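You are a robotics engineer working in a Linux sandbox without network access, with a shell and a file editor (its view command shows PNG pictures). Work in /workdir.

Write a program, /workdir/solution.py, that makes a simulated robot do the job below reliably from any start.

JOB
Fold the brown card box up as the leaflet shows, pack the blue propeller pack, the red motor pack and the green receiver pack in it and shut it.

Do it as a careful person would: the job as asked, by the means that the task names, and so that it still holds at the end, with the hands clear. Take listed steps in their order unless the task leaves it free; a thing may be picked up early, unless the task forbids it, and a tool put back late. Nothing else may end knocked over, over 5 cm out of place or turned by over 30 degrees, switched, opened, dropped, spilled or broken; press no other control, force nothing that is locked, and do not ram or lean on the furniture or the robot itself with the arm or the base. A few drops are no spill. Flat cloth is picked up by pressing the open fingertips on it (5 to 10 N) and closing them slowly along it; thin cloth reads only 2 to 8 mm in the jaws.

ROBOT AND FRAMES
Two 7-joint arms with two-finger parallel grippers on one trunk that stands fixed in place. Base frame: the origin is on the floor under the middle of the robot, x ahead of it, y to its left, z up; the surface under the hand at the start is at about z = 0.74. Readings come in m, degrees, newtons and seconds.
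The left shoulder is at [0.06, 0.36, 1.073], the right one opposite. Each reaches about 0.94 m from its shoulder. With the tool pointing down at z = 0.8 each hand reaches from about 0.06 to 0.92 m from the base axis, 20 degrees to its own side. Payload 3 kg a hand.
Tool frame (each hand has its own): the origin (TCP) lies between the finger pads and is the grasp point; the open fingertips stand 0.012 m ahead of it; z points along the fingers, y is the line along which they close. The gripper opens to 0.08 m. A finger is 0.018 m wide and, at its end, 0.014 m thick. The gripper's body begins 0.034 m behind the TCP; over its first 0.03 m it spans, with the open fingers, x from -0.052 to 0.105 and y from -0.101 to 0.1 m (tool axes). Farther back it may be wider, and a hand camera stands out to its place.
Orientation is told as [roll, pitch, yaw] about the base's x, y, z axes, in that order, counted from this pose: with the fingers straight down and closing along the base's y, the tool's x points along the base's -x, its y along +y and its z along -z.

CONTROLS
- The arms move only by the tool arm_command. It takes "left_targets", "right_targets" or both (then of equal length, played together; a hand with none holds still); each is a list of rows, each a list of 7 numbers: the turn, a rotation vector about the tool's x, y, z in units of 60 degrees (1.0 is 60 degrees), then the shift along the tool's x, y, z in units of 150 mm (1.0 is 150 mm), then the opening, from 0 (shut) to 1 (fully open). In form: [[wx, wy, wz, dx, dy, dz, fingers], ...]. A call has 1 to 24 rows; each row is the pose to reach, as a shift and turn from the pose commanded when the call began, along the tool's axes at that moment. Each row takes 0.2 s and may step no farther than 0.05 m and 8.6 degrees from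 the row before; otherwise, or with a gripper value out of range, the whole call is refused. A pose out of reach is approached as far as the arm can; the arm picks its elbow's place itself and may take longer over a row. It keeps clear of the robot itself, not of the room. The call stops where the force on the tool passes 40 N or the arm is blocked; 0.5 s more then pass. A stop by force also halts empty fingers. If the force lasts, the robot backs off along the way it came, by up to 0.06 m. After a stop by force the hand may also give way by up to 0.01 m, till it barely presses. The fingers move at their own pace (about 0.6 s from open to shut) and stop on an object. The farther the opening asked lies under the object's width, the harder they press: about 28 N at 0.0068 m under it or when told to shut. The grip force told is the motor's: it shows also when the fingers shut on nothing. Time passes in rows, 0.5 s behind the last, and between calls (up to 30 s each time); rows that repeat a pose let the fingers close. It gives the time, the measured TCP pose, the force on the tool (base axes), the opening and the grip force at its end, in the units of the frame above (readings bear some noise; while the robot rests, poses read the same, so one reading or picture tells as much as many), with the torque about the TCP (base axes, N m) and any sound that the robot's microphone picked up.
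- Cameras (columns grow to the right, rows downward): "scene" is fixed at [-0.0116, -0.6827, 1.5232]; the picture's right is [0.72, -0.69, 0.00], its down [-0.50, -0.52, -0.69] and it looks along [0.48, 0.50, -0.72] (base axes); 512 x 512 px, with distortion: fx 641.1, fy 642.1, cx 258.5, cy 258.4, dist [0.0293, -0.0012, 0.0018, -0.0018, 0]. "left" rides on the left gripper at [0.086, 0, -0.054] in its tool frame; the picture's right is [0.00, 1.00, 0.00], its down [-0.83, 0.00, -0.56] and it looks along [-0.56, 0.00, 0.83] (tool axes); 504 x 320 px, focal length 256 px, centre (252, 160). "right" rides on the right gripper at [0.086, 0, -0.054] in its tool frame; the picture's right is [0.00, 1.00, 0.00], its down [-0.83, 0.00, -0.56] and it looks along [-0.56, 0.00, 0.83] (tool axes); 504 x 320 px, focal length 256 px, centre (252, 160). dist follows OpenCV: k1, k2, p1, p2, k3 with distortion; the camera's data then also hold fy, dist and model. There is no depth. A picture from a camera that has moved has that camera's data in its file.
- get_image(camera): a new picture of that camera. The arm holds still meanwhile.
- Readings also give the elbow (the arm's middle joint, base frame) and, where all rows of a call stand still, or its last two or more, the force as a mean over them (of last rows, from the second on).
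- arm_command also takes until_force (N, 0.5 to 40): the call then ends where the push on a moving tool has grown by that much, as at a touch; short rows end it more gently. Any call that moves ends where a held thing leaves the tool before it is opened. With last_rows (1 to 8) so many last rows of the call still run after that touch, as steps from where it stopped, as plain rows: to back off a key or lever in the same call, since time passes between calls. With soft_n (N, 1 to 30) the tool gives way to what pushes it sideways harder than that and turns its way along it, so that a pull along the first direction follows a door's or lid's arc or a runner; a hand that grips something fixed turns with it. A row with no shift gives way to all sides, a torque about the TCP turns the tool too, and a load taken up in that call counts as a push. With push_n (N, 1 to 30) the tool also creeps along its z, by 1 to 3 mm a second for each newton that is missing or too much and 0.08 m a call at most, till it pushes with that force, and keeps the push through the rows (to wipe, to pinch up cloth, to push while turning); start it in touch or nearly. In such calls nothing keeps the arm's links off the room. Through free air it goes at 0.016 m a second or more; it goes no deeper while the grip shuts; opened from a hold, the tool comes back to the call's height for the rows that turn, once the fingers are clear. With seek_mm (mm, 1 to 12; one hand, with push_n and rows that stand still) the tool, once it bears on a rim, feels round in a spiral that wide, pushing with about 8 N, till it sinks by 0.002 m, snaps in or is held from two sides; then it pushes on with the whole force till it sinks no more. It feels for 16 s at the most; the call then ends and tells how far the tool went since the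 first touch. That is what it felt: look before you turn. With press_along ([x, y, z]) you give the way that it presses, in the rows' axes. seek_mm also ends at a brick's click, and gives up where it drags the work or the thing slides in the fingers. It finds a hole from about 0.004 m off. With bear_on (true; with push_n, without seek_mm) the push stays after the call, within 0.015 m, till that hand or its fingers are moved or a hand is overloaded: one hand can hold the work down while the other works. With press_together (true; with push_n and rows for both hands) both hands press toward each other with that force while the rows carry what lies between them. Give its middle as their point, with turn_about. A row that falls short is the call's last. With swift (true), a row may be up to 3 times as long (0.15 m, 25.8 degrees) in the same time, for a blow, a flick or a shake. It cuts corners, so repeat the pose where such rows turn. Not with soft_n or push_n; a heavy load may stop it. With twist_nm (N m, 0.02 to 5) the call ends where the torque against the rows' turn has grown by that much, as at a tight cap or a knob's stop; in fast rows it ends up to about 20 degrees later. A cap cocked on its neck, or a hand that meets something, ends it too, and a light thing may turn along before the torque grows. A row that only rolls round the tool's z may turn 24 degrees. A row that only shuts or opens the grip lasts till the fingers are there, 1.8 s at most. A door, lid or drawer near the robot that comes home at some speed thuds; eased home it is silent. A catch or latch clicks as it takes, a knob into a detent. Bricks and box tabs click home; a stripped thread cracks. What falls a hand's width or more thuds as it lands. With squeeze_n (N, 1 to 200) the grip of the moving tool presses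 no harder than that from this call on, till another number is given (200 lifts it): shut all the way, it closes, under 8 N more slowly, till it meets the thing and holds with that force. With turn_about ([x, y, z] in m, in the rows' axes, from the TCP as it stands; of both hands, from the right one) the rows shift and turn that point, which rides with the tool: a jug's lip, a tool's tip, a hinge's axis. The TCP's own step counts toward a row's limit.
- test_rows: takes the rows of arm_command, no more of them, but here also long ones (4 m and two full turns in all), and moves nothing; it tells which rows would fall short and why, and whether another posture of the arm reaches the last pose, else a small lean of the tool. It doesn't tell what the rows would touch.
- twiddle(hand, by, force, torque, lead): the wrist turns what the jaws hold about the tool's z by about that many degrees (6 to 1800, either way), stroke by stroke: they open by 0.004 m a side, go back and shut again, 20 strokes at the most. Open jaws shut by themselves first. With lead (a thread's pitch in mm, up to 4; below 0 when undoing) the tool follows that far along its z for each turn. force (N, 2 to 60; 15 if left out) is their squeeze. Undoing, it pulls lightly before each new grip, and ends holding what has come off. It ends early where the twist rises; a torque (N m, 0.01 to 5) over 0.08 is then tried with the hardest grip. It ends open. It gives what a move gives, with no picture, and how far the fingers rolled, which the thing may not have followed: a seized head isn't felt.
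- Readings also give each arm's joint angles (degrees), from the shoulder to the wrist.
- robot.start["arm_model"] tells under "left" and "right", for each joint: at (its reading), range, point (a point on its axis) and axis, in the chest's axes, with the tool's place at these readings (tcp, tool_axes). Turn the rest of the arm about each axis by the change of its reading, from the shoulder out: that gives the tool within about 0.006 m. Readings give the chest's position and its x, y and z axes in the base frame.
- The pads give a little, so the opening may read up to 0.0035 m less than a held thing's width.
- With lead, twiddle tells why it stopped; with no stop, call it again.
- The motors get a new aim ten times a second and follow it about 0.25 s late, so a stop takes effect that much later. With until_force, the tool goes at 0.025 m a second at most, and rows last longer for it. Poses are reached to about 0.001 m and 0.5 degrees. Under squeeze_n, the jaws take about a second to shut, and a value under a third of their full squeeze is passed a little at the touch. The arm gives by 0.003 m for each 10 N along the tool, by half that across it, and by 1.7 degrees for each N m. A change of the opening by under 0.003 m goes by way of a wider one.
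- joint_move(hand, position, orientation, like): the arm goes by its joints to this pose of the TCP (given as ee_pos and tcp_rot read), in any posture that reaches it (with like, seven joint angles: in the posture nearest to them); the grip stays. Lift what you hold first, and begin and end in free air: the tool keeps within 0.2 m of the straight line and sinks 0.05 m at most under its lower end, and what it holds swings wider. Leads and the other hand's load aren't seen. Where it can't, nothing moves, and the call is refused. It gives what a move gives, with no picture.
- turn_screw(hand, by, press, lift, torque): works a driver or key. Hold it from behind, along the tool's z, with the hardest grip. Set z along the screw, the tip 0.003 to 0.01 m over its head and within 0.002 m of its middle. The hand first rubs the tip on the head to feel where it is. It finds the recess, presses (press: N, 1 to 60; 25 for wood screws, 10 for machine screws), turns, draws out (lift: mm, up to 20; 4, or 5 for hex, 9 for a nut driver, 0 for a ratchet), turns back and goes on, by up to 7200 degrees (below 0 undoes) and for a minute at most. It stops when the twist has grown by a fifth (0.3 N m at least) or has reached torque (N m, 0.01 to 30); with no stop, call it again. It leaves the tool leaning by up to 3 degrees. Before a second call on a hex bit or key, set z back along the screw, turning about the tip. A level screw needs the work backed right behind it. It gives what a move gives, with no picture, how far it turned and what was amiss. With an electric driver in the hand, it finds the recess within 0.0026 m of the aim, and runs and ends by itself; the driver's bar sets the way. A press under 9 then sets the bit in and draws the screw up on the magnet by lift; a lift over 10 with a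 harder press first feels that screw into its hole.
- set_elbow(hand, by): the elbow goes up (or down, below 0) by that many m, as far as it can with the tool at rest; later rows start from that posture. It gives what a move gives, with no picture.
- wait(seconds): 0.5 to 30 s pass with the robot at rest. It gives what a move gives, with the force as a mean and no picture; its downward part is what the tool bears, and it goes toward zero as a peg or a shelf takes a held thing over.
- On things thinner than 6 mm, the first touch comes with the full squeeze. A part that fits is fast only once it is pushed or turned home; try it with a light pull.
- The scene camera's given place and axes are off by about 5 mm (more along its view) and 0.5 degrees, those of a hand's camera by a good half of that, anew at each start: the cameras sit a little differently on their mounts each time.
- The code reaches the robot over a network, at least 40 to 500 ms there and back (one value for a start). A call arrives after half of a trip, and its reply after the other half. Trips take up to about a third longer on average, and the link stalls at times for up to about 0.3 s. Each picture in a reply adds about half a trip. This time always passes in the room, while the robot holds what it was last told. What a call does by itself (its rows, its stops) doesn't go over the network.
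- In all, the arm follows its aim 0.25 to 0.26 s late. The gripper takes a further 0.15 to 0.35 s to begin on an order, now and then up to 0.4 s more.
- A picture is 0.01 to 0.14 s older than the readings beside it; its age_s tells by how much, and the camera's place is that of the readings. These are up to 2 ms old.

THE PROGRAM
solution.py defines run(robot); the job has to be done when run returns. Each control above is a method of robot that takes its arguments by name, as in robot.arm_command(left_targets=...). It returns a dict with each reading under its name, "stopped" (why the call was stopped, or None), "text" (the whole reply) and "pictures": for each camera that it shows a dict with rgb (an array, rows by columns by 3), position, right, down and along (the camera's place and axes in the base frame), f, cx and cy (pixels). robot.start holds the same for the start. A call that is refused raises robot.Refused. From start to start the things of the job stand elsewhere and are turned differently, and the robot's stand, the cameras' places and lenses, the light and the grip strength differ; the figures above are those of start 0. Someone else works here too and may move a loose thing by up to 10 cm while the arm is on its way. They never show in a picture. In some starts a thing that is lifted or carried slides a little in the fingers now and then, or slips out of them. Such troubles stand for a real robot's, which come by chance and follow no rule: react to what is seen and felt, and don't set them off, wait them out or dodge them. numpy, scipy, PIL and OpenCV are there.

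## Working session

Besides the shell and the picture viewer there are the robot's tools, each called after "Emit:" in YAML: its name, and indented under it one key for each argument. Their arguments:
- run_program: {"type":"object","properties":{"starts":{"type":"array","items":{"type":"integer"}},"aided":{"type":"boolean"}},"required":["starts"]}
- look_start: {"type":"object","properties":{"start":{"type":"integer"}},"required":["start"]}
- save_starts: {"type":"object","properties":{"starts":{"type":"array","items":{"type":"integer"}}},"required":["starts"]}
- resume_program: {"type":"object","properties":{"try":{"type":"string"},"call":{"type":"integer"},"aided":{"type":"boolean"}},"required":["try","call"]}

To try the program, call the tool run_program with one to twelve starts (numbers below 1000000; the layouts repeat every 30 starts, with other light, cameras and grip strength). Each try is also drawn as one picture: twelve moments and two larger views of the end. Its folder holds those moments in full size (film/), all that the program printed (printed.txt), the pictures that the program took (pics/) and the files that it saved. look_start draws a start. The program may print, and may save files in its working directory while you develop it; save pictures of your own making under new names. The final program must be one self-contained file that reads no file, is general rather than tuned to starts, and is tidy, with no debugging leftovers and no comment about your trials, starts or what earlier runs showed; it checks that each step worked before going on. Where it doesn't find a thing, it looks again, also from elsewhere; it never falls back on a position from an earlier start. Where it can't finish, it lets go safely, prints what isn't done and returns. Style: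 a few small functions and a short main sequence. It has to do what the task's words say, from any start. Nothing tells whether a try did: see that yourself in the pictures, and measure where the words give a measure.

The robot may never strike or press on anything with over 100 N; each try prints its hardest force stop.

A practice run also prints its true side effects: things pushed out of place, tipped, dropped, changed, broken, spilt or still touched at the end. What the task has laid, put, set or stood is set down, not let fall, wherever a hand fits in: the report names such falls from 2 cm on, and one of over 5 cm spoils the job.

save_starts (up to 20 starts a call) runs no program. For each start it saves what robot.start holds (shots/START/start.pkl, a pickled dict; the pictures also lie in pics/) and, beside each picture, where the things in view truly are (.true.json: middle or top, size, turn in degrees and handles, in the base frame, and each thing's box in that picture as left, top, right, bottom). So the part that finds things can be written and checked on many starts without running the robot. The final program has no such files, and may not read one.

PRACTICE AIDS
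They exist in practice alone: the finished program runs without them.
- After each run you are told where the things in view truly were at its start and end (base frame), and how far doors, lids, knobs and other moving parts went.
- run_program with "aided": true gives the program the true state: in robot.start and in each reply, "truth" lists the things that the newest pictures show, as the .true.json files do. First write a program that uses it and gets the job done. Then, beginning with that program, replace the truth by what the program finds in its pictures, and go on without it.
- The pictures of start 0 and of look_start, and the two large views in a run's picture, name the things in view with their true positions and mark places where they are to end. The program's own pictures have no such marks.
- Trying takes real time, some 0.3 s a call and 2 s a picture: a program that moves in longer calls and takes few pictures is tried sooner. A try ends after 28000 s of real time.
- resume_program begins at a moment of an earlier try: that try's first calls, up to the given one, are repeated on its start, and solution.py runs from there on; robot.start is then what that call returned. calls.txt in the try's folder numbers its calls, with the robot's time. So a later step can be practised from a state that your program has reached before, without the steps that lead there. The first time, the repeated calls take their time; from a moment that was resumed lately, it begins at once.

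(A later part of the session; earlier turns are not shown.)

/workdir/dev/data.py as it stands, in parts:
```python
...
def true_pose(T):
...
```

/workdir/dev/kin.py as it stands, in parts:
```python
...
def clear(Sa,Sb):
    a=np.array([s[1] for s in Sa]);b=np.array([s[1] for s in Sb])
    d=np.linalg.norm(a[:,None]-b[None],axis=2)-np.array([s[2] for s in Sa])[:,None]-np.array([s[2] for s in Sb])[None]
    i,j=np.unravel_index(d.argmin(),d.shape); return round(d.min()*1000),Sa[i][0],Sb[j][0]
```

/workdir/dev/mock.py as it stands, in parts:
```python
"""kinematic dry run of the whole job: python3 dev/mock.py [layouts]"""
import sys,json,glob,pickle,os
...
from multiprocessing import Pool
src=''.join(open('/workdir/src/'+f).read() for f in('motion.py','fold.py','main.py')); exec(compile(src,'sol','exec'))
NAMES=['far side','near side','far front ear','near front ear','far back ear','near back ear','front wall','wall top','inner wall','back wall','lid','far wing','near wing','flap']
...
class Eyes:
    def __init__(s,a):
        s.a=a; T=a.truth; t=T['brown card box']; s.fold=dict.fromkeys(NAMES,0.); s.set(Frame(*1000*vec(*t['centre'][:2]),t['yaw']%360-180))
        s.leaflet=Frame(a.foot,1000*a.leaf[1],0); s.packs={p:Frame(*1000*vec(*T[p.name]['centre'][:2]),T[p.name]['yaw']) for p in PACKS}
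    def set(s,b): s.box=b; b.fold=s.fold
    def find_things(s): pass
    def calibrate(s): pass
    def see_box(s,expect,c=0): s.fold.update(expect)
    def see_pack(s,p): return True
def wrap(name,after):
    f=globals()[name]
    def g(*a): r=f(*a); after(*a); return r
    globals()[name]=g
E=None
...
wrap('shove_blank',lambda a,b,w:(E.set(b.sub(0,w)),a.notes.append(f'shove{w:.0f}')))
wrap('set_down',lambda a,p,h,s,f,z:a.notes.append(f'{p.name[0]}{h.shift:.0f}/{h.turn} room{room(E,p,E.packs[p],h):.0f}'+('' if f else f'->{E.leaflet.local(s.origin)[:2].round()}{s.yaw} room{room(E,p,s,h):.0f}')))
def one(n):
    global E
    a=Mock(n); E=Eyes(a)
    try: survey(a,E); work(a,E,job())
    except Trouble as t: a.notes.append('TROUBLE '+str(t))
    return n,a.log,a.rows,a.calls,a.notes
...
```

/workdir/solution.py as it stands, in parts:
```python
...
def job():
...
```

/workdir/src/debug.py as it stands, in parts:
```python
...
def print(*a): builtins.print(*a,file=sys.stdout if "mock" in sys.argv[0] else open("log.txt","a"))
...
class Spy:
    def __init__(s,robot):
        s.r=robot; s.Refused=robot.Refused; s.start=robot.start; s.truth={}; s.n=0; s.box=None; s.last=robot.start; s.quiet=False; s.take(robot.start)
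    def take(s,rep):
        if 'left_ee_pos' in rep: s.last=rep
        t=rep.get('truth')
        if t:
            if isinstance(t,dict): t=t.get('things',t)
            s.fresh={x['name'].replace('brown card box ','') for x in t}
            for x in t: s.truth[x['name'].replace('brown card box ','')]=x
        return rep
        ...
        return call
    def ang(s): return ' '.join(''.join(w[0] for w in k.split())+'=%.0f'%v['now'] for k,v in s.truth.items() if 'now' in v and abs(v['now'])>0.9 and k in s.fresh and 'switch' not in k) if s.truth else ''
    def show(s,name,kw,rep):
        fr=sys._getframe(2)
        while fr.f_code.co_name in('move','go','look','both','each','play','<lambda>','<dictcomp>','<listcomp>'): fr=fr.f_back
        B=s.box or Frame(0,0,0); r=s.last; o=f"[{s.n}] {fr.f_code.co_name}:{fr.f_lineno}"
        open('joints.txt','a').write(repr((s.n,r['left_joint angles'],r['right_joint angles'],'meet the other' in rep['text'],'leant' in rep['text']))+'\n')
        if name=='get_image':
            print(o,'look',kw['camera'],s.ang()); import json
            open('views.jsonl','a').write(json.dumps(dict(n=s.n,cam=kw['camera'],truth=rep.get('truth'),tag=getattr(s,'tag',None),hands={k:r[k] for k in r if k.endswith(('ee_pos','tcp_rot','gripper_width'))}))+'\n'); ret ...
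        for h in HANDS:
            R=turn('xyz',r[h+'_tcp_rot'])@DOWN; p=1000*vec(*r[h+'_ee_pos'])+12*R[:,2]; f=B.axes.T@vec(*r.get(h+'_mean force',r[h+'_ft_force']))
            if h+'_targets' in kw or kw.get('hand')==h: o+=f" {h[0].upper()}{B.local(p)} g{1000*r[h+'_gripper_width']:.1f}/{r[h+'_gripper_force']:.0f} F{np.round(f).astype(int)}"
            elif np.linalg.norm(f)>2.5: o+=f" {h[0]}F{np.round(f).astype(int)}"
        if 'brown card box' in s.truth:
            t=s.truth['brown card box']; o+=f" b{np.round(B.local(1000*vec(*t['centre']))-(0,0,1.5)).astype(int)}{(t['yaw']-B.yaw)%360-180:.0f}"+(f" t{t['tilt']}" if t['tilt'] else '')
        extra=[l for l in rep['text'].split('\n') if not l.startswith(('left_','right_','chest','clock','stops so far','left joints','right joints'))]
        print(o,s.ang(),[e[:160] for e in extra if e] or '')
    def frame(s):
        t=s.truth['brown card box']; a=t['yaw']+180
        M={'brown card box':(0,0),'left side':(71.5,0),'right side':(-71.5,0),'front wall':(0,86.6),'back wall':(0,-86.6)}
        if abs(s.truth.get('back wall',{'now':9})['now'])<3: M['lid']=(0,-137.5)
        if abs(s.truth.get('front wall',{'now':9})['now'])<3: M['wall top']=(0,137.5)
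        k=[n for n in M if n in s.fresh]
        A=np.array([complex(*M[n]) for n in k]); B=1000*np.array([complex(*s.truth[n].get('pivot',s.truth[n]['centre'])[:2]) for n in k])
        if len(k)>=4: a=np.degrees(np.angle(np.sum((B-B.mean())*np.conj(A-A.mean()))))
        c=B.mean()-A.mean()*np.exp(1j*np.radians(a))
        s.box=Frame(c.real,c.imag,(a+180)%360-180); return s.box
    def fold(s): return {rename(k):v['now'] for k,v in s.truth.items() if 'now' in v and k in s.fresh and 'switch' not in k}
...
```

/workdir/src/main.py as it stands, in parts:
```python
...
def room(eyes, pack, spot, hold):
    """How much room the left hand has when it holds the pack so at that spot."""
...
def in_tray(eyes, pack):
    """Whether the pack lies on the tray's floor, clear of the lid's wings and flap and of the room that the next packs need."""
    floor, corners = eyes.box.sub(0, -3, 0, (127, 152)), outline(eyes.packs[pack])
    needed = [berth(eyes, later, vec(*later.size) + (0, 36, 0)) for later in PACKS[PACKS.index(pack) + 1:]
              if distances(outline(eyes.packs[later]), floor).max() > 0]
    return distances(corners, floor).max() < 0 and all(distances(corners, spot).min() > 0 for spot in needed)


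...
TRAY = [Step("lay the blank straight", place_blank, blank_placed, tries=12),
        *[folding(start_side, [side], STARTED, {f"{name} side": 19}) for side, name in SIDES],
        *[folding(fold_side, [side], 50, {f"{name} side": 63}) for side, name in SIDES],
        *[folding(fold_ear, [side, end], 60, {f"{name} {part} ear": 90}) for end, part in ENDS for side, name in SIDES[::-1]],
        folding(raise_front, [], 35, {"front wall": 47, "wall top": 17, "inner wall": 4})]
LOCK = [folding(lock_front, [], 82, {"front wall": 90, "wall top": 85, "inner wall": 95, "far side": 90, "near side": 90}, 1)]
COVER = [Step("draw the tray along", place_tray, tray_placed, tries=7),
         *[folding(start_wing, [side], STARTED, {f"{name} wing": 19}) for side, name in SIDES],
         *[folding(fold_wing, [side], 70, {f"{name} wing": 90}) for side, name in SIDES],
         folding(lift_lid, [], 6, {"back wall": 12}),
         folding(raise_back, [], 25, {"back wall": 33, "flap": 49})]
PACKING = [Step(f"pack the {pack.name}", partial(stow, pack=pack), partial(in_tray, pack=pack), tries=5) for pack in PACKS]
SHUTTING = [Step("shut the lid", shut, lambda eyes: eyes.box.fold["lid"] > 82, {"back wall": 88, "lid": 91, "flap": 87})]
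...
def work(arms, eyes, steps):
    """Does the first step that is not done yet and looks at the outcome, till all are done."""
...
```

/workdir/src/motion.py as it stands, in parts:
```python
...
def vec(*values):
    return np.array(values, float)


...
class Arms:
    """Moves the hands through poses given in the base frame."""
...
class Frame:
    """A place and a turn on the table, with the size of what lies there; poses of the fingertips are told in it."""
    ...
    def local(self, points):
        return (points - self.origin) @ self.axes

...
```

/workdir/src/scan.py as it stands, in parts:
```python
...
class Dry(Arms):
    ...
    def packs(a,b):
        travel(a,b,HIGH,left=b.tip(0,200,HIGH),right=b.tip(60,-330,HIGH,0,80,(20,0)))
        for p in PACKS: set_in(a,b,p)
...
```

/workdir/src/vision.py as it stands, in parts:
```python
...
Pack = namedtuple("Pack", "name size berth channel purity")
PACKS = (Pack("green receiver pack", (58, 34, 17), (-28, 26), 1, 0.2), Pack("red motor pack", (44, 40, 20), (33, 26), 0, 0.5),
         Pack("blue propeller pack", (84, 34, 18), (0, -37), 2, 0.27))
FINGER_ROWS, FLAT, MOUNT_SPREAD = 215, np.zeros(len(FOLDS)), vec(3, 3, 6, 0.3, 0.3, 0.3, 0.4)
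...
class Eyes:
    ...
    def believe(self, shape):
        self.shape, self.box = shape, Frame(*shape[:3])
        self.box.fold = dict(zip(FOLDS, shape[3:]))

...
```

```bash
cd /workdir; python3 - <<'E'
s=open('src/debug.py').read()
a=s.index("        if 'brown card box' in s.truth:\n"); 
s=s.replace("B=s.box or Frame(0,0,0)","B=s.eyes.box if s.eyes else Frame(0,0,0)").replace("s.box=None;","s.eyes=None;")
s=s.replace("'play','<lambda>'","'play','views','<lambda>'")
s=s.replace("            s.fresh={x['name'].replace('brown card box ','') for x in t}\n            for x in t: s.truth[x['name'].replace('brown card box ','')]=x",
"            s.fresh={rename(x['name'].replace('brown card box ','')) for x in t}; s.lately|=s.fresh\n            for x in t: s.truth[rename(x['name'].replace('brown card box ',''))]=x")
s=s.replace("s.truth={};","s.truth={}; s.lately=set(); s.fresh=set();")
s=s.replace("print(o,'look',kw['camera'],s.ang()); import json","import json")
a=s.index("    def frame(s):")
s=s[:a]+'''    def true_pose(s):
        T={k:s.truth[k] for k in s.lately}
        M={'brown card box':(0,0),'far side':(71.5,0),'near side':(-71.5,0),'front wall':(0,86.5),'back wall':(0,-86.5)}
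        if abs(T.get('back wall',{'now':9})['now'])<3: M['lid']=(0,-137.5)
        if abs(T.get('front wall',{'now':9})['now'])<3: M['wall top']=(0,137.5)
        k=[n for n in M if n in T]
        if len(k)<3: return np.full(3,np.nan)
        A=np.array([complex(*M[n]) for n in k]); B=1000*np.array([complex(*T[n].get('pivot',T[n]['centre'])[:2]) for n in k])
        a=np.angle(np.sum((B-B.mean())*np.conj(A-A.mean()))); c=B.mean()-A.mean()*np.exp(1j*a)
        return np.array([c.real,c.imag,np.degrees(a)])
def rename(k): return k.replace('left','far').replace('right','near').replace('lid wing','wing').replace('lid flap','flap')
def ab(k): return ''.join(w[0] for w in k.replace('front wall','F W').split())
_refine,_Eyes,_run=refine,Eyes,run
FITS=[]
def refine(*a):
    r=_refine(*a); FITS.append(round(r[2],2)); return r
class Eyes(_Eyes):
    def __init__(s,arms): super().__init__(arms); s.spy=arms.robot; s.spy.eyes=s; s.spy.tag=('cal',{})
    def note(s,what,ok,expect={}):
        P=s.spy; T={k:P.truth[k] for k in P.lately}
        o=[f"{ab(k)}{a:.0f}"+(f"/{T[k]['now']:.0f}" if k in T else '') for k,a in s.box.fold.items() if k in expect or k in T and abs(T[k]['now']-a)>6]
        o+=[f"{p.name[0].upper()}{np.round(s.box.local(f.origin)[:2]).astype(int)}"+(f"!{e}" if p.name in T and np.abs(e:=f.origin[:2]-1000*vec(*T[p.name]['centre'][:2])).max()>3 else '')+('T' if f.size!=p.size else '') for p,f in s.packs.items()]
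        print(f'SEE[{P.n}]',what,ok,*FITS,s.shape[:3],'err',s.shape[:3]-P.true_pose(),*o); FITS.clear(); P.lately=set()
        open('state.txt','a').write(repr((P.n,s.shape.round(2).tolist(),s.mounts.round(3).tolist(),s.leaflet and s.leaflet.origin[:2].tolist(),{p.name:(*f.origin[:2].tolist(),float(f.yaw),f.size) for p,f in s.packs.items()}))+'\\n')
        return ok
    def views(s,*a): s.spy.lately=set(); return super().views(*a)
    def find_things(s,v): return s.note('find',super().find_things(v))
    def see_box(s,e,*a): s.spy.tag=('box',e); return s.note('box',super().see_box(e,*a),e)
    def see_pack(s,p): s.spy.tag=('pack',p.name); return s.note(p.name.split()[0],super().see_pack(p))
def run(robot): _run(Spy(robot))
def resumed(robot,state):
    arms=Arms(Spy(robot)); eyes=Eyes(arms); _,shape,mounts,leaf,packs=state
    eyes.believe(np.array(shape)); eyes.mounts=np.array(mounts); eyes.leaflet=Frame(*leaf,0); eyes.packs={p:Frame(*packs[p.name]) for p in PACKS}
    return arms,eyes
'''
s=s.replace("' '.join(''.join(w[0] for w in k.split())+'=%.0f'","' '.join(ab(k)+'=%.0f'").replace("and 'switch' not in k)","and 'switch' not in k and not ('ear' in k.split()[-1] and 87<v['now']<93))")
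open('src/debug.py','w').write(s)
s=open('dev/mock.py').read()
s=s.replace("('motion.py','fold.py','main.py')","('motion.py','fold.py','vision.py','main.py')")
s=s.replace("T[p.name]['yaw']) for p in PACKS}","T[p.name]['yaw'],p.size) for p in PACKS}")
s=s.replace("""    def find_things(s): pass
    def calibrate(s): pass
    def see_box(s,expect,c=0): s.fold.update(expect)""","""    def find_things(s,v): return True
    def views(s): return []
    def see_box(s,expect,c=0): s.fold.update(expect); return True""")
s=s.replace("wrap('set_down',lambda a,p,h,s,f,z:a.notes.append(f'{p.name[0]}{h.shift:.0f}/{h.turn} room{room(E,p,E.packs[p],h):.0f}'+('' if f else f'->{E.leaflet.local(s.origin)[:2].round()}{s.yaw} room{room(E,p,s,h):.0f}')))",
"wrap('set_down',lambda a,e,p,h,s,z:(a.notes.append(f'{p.name[0]}{h.shift:.0f}/{h.turn} room{room(E,p,E.packs[p],h):.0f}'+('' if np.linalg.norm(s.origin-E.box.origin)<80 else f'->{E.leaflet.local(s.origin)[:2].round()}{s.yaw} room{room(E,p,s,h):.0f}')),E.packs.update({p:s})))")
s=s.replace("work(a,E,job())","[work(a,E,st) for st in (TRAY,LOCK,COVER,PACKING,SHUTTING)]")
open('dev/mock.py','w').write(s)
E
cat > mk.sh <<'E'
#!/bin/bash
cd /workdir/src; cat motion.py fold.py vision.py main.py debug.py "$@" > ../solution.py; python3 -m py_compile ../solution.py && echo built
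E
python3 dev/mock.py | cut -c1-210; ./mk.sh
```

```text
0 2121 square[ 414. -162.] slide[414. -91.] g0/0 room19 r0/180 room40 b0/0 room36
1 2289 b-21/0 room11->[-50. 280.]-90 room15 g0/0 room33->[-50. 360.]-90 room19 square[ 414. -218.] shove68 slide[414. -91.] g0/0 room19 r0/180 room21 b0/0 room40
2 1963 square[414. -37.] g0/90 room15 g0/90 room12 g0/90 room12 g0/90 room12 g0/90 room12 TROUBLE could not pack the green receiver pack
3 2198 r0/0 room60->[ 50. 280.]-90 room18 square[ 464. -171.] slide[ 464. -100.] g0/180 room70 r0/0 room18 b0/0 room102
4 2092 square[ 464. -180.] slide[ 464. -100.] g0/180 room30 r0/180 room64 b0/0 room102
5 2094 square[ 414. -140.] slide[414. -91.] g0/0 room23 r0/0 room53 b0/0 room101
6 2023 b0/180 room48->[-30. 340.]-270 room18 square[464. -30.] g0/90 room20 g0/90 room12 g0/90 room12 g0/90 room12 g0/90 room12 TROUBLE could not pack the green receiver pack
7 2289 r0/0 room44->[ 50. 280.]-90 room18 b0/0 room89->[-20. 280.]-90 room11 square[ 358. -147.] shove57 slide[358.  15.] g0/180 room9 r0/0 room18 b0/0 room40
8 2079 square[ 414. -104.] g0/180 room44 r0/90 room30 b0/180 room57
9 2179 r0/180 room84->[ 50. 280.]-270 room18 square[ 464. -188.] slide[ 464. -100.] g0/0 room65 r0/180 room18 b0/180 room65
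10 2224 b0/0 room102->[-40. 340.]-90 room16 square[ 350. -208.] shove118 slide[350.  15.] g0/0 room19 r0/90 room19 b0/0 room44
11 2071 square[464. -24.] g0/0 room43 r0/0 room45 b0/180 room93
12 2306 g0/0 room44->[ 30. 280.]-90 room17 r0/0 room107->[-40. 310.]-90 room20 square[ 364. -151.] shove61 slide[364.  15.] g0/0 room17 r0/0 room23 b0/0 room22
13 2295 r0/0 room29->[ 50. 290.]-90 room19 b0/180 room81->[  0. 330.]-270 room17 square[ 364. -158.] shove68 slide[364.  15.] g0/180 room-2 r11/0 room10 b0/180 room68
14 2128 square[ 464. -212.] shove32 slide[ 464. -100.] g0/180 room25 r0/0 room52 b0/0 room103
15 2392 g0/0 room26->[ 50. 280.]-90 room18 b0/0 room38->[ 10. 330.]-90 room16 r0/180 room118->[-60. 360.]-270 room20 square[ 364. -247.] shove157 slide[364.  15.] g0/0 room9 r0/180 room20 b0/0 room68
16 2289 g0/0 room28->[ 50. 340.]-90 room20 b0/0 room70->[-20. 300.]-90 room16 square[ 366. -127.] shove37 slide[366.  15.] g0/0 room20 r11/180 room12 b0/0 room60
17 2104 square[ 464. -154.] slide[ 464. -100.] g0/0 room27 r0/0 room21 b0/0 room118
18 2193 r0/180 room47->[-30. 280.]-270 room16 square[ 364. -115.] shove25 slide[364.  15.] g0/0 room52 r0/-90 room24 b0/0 room38
19 2103 square[ 514. -137.] slide[514. -70.] g0/180 room44 r0/-90 room51 b0/0 room118
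20 2078 square[464. -66.] g0/180 room35 r0/0 room38 b0/0 room110
21 1972 square[ 514. -112.] slide[514. -70.] g0/90 room20 g0/90 room12 g0/90 room12 g0/90 room12 g0/90 room12 TROUBLE could not pack the green receiver pack
22 2106 square[ 466. -156.] slide[466. -99.] g0/180 room19 r0/0 room76 b0/180 room126
23 2111 square[364. -81.] slide[364.  15.] g0/180 room19 r0/0 room31 b-21/180 room16
24 2268 r0/0 room28->[ 50. 280.]-90 room18 b0/180 room110->[  0. 320.]-270 room19 square[ 464. -171.] slide[ 464. -100.] g0/0 room27 r11/0 room7 b0/180 room58
25 2193 b0/0 room65->[ 50. 330.]-90 room20 square[ 464. -179.] slide[ 464. -100.] g0/0 room83 r-11/0 room8 b0/0 room33
26 2139 square[ 414. -206.] shove56 slide[414. -91.] g0/0 room85 r0/-90 room33 b0/0 room89
27 2158 r0/180 room87->[ 50. 320.]-270 room23 b0/0 room143->[-30. 340.]-90 room18 square[ 414. -251.] shove101 slide[414. -91.] g0/90 room8 g0/90 room12 g0/90 room12 g0/90 room12 g0/90 room12 TROUBLE could not 
28 2096 square[ 466. -166.] slide[466. -98.] g0/180 room47 r0/180 room44 b0/0 room127
29 2359 g0/0 room60->[ 50. 280.]-90 room18 r0/90 room24->[ 50. 340.]-180 room21 b0/0 room130->[-20. 280.]-90 room23 square[ 416. -207.] shove56 slide[416. -91.] g0/0 room18 r0/180 room28 b0/0 room40
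built
```

```bash
cd /workdir; sed -i 's/(-28, 26), 1/(-27, 28), 1/; s/(33, 26), 0, 0.5/(33, 28), 0, 0.5/; s/(0, -37), 2/(0, -39), 2/' src/vision.py; sed -i 's/vec(\*later.size) + (0, 36, 0)/vec(*later.size) + (0, 30, 0)/' src/main.py; python3 dev/mock.py 2 6 21 27 | cut -c1-210; ./mk.sh
```

```text
2 2099 square[414. -37.] g0/90 room15 r0/0 room34 b0/180 room47
6 2162 b0/180 room48->[-30. 340.]-270 room18 square[464. -30.] g0/90 room20 r0/180 room59 b0/180 room78
21 2099 square[ 514. -112.] slide[514. -70.] g0/90 room20 r0/0 room68 b0/180 room124
27 2290 r0/180 room87->[ 50. 320.]-270 room23 b0/0 room143->[-30. 340.]-90 room18 square[ 414. -251.] shove101 slide[414. -91.] g0/90 room8 r0/180 room30 b0/0 room73
built
```

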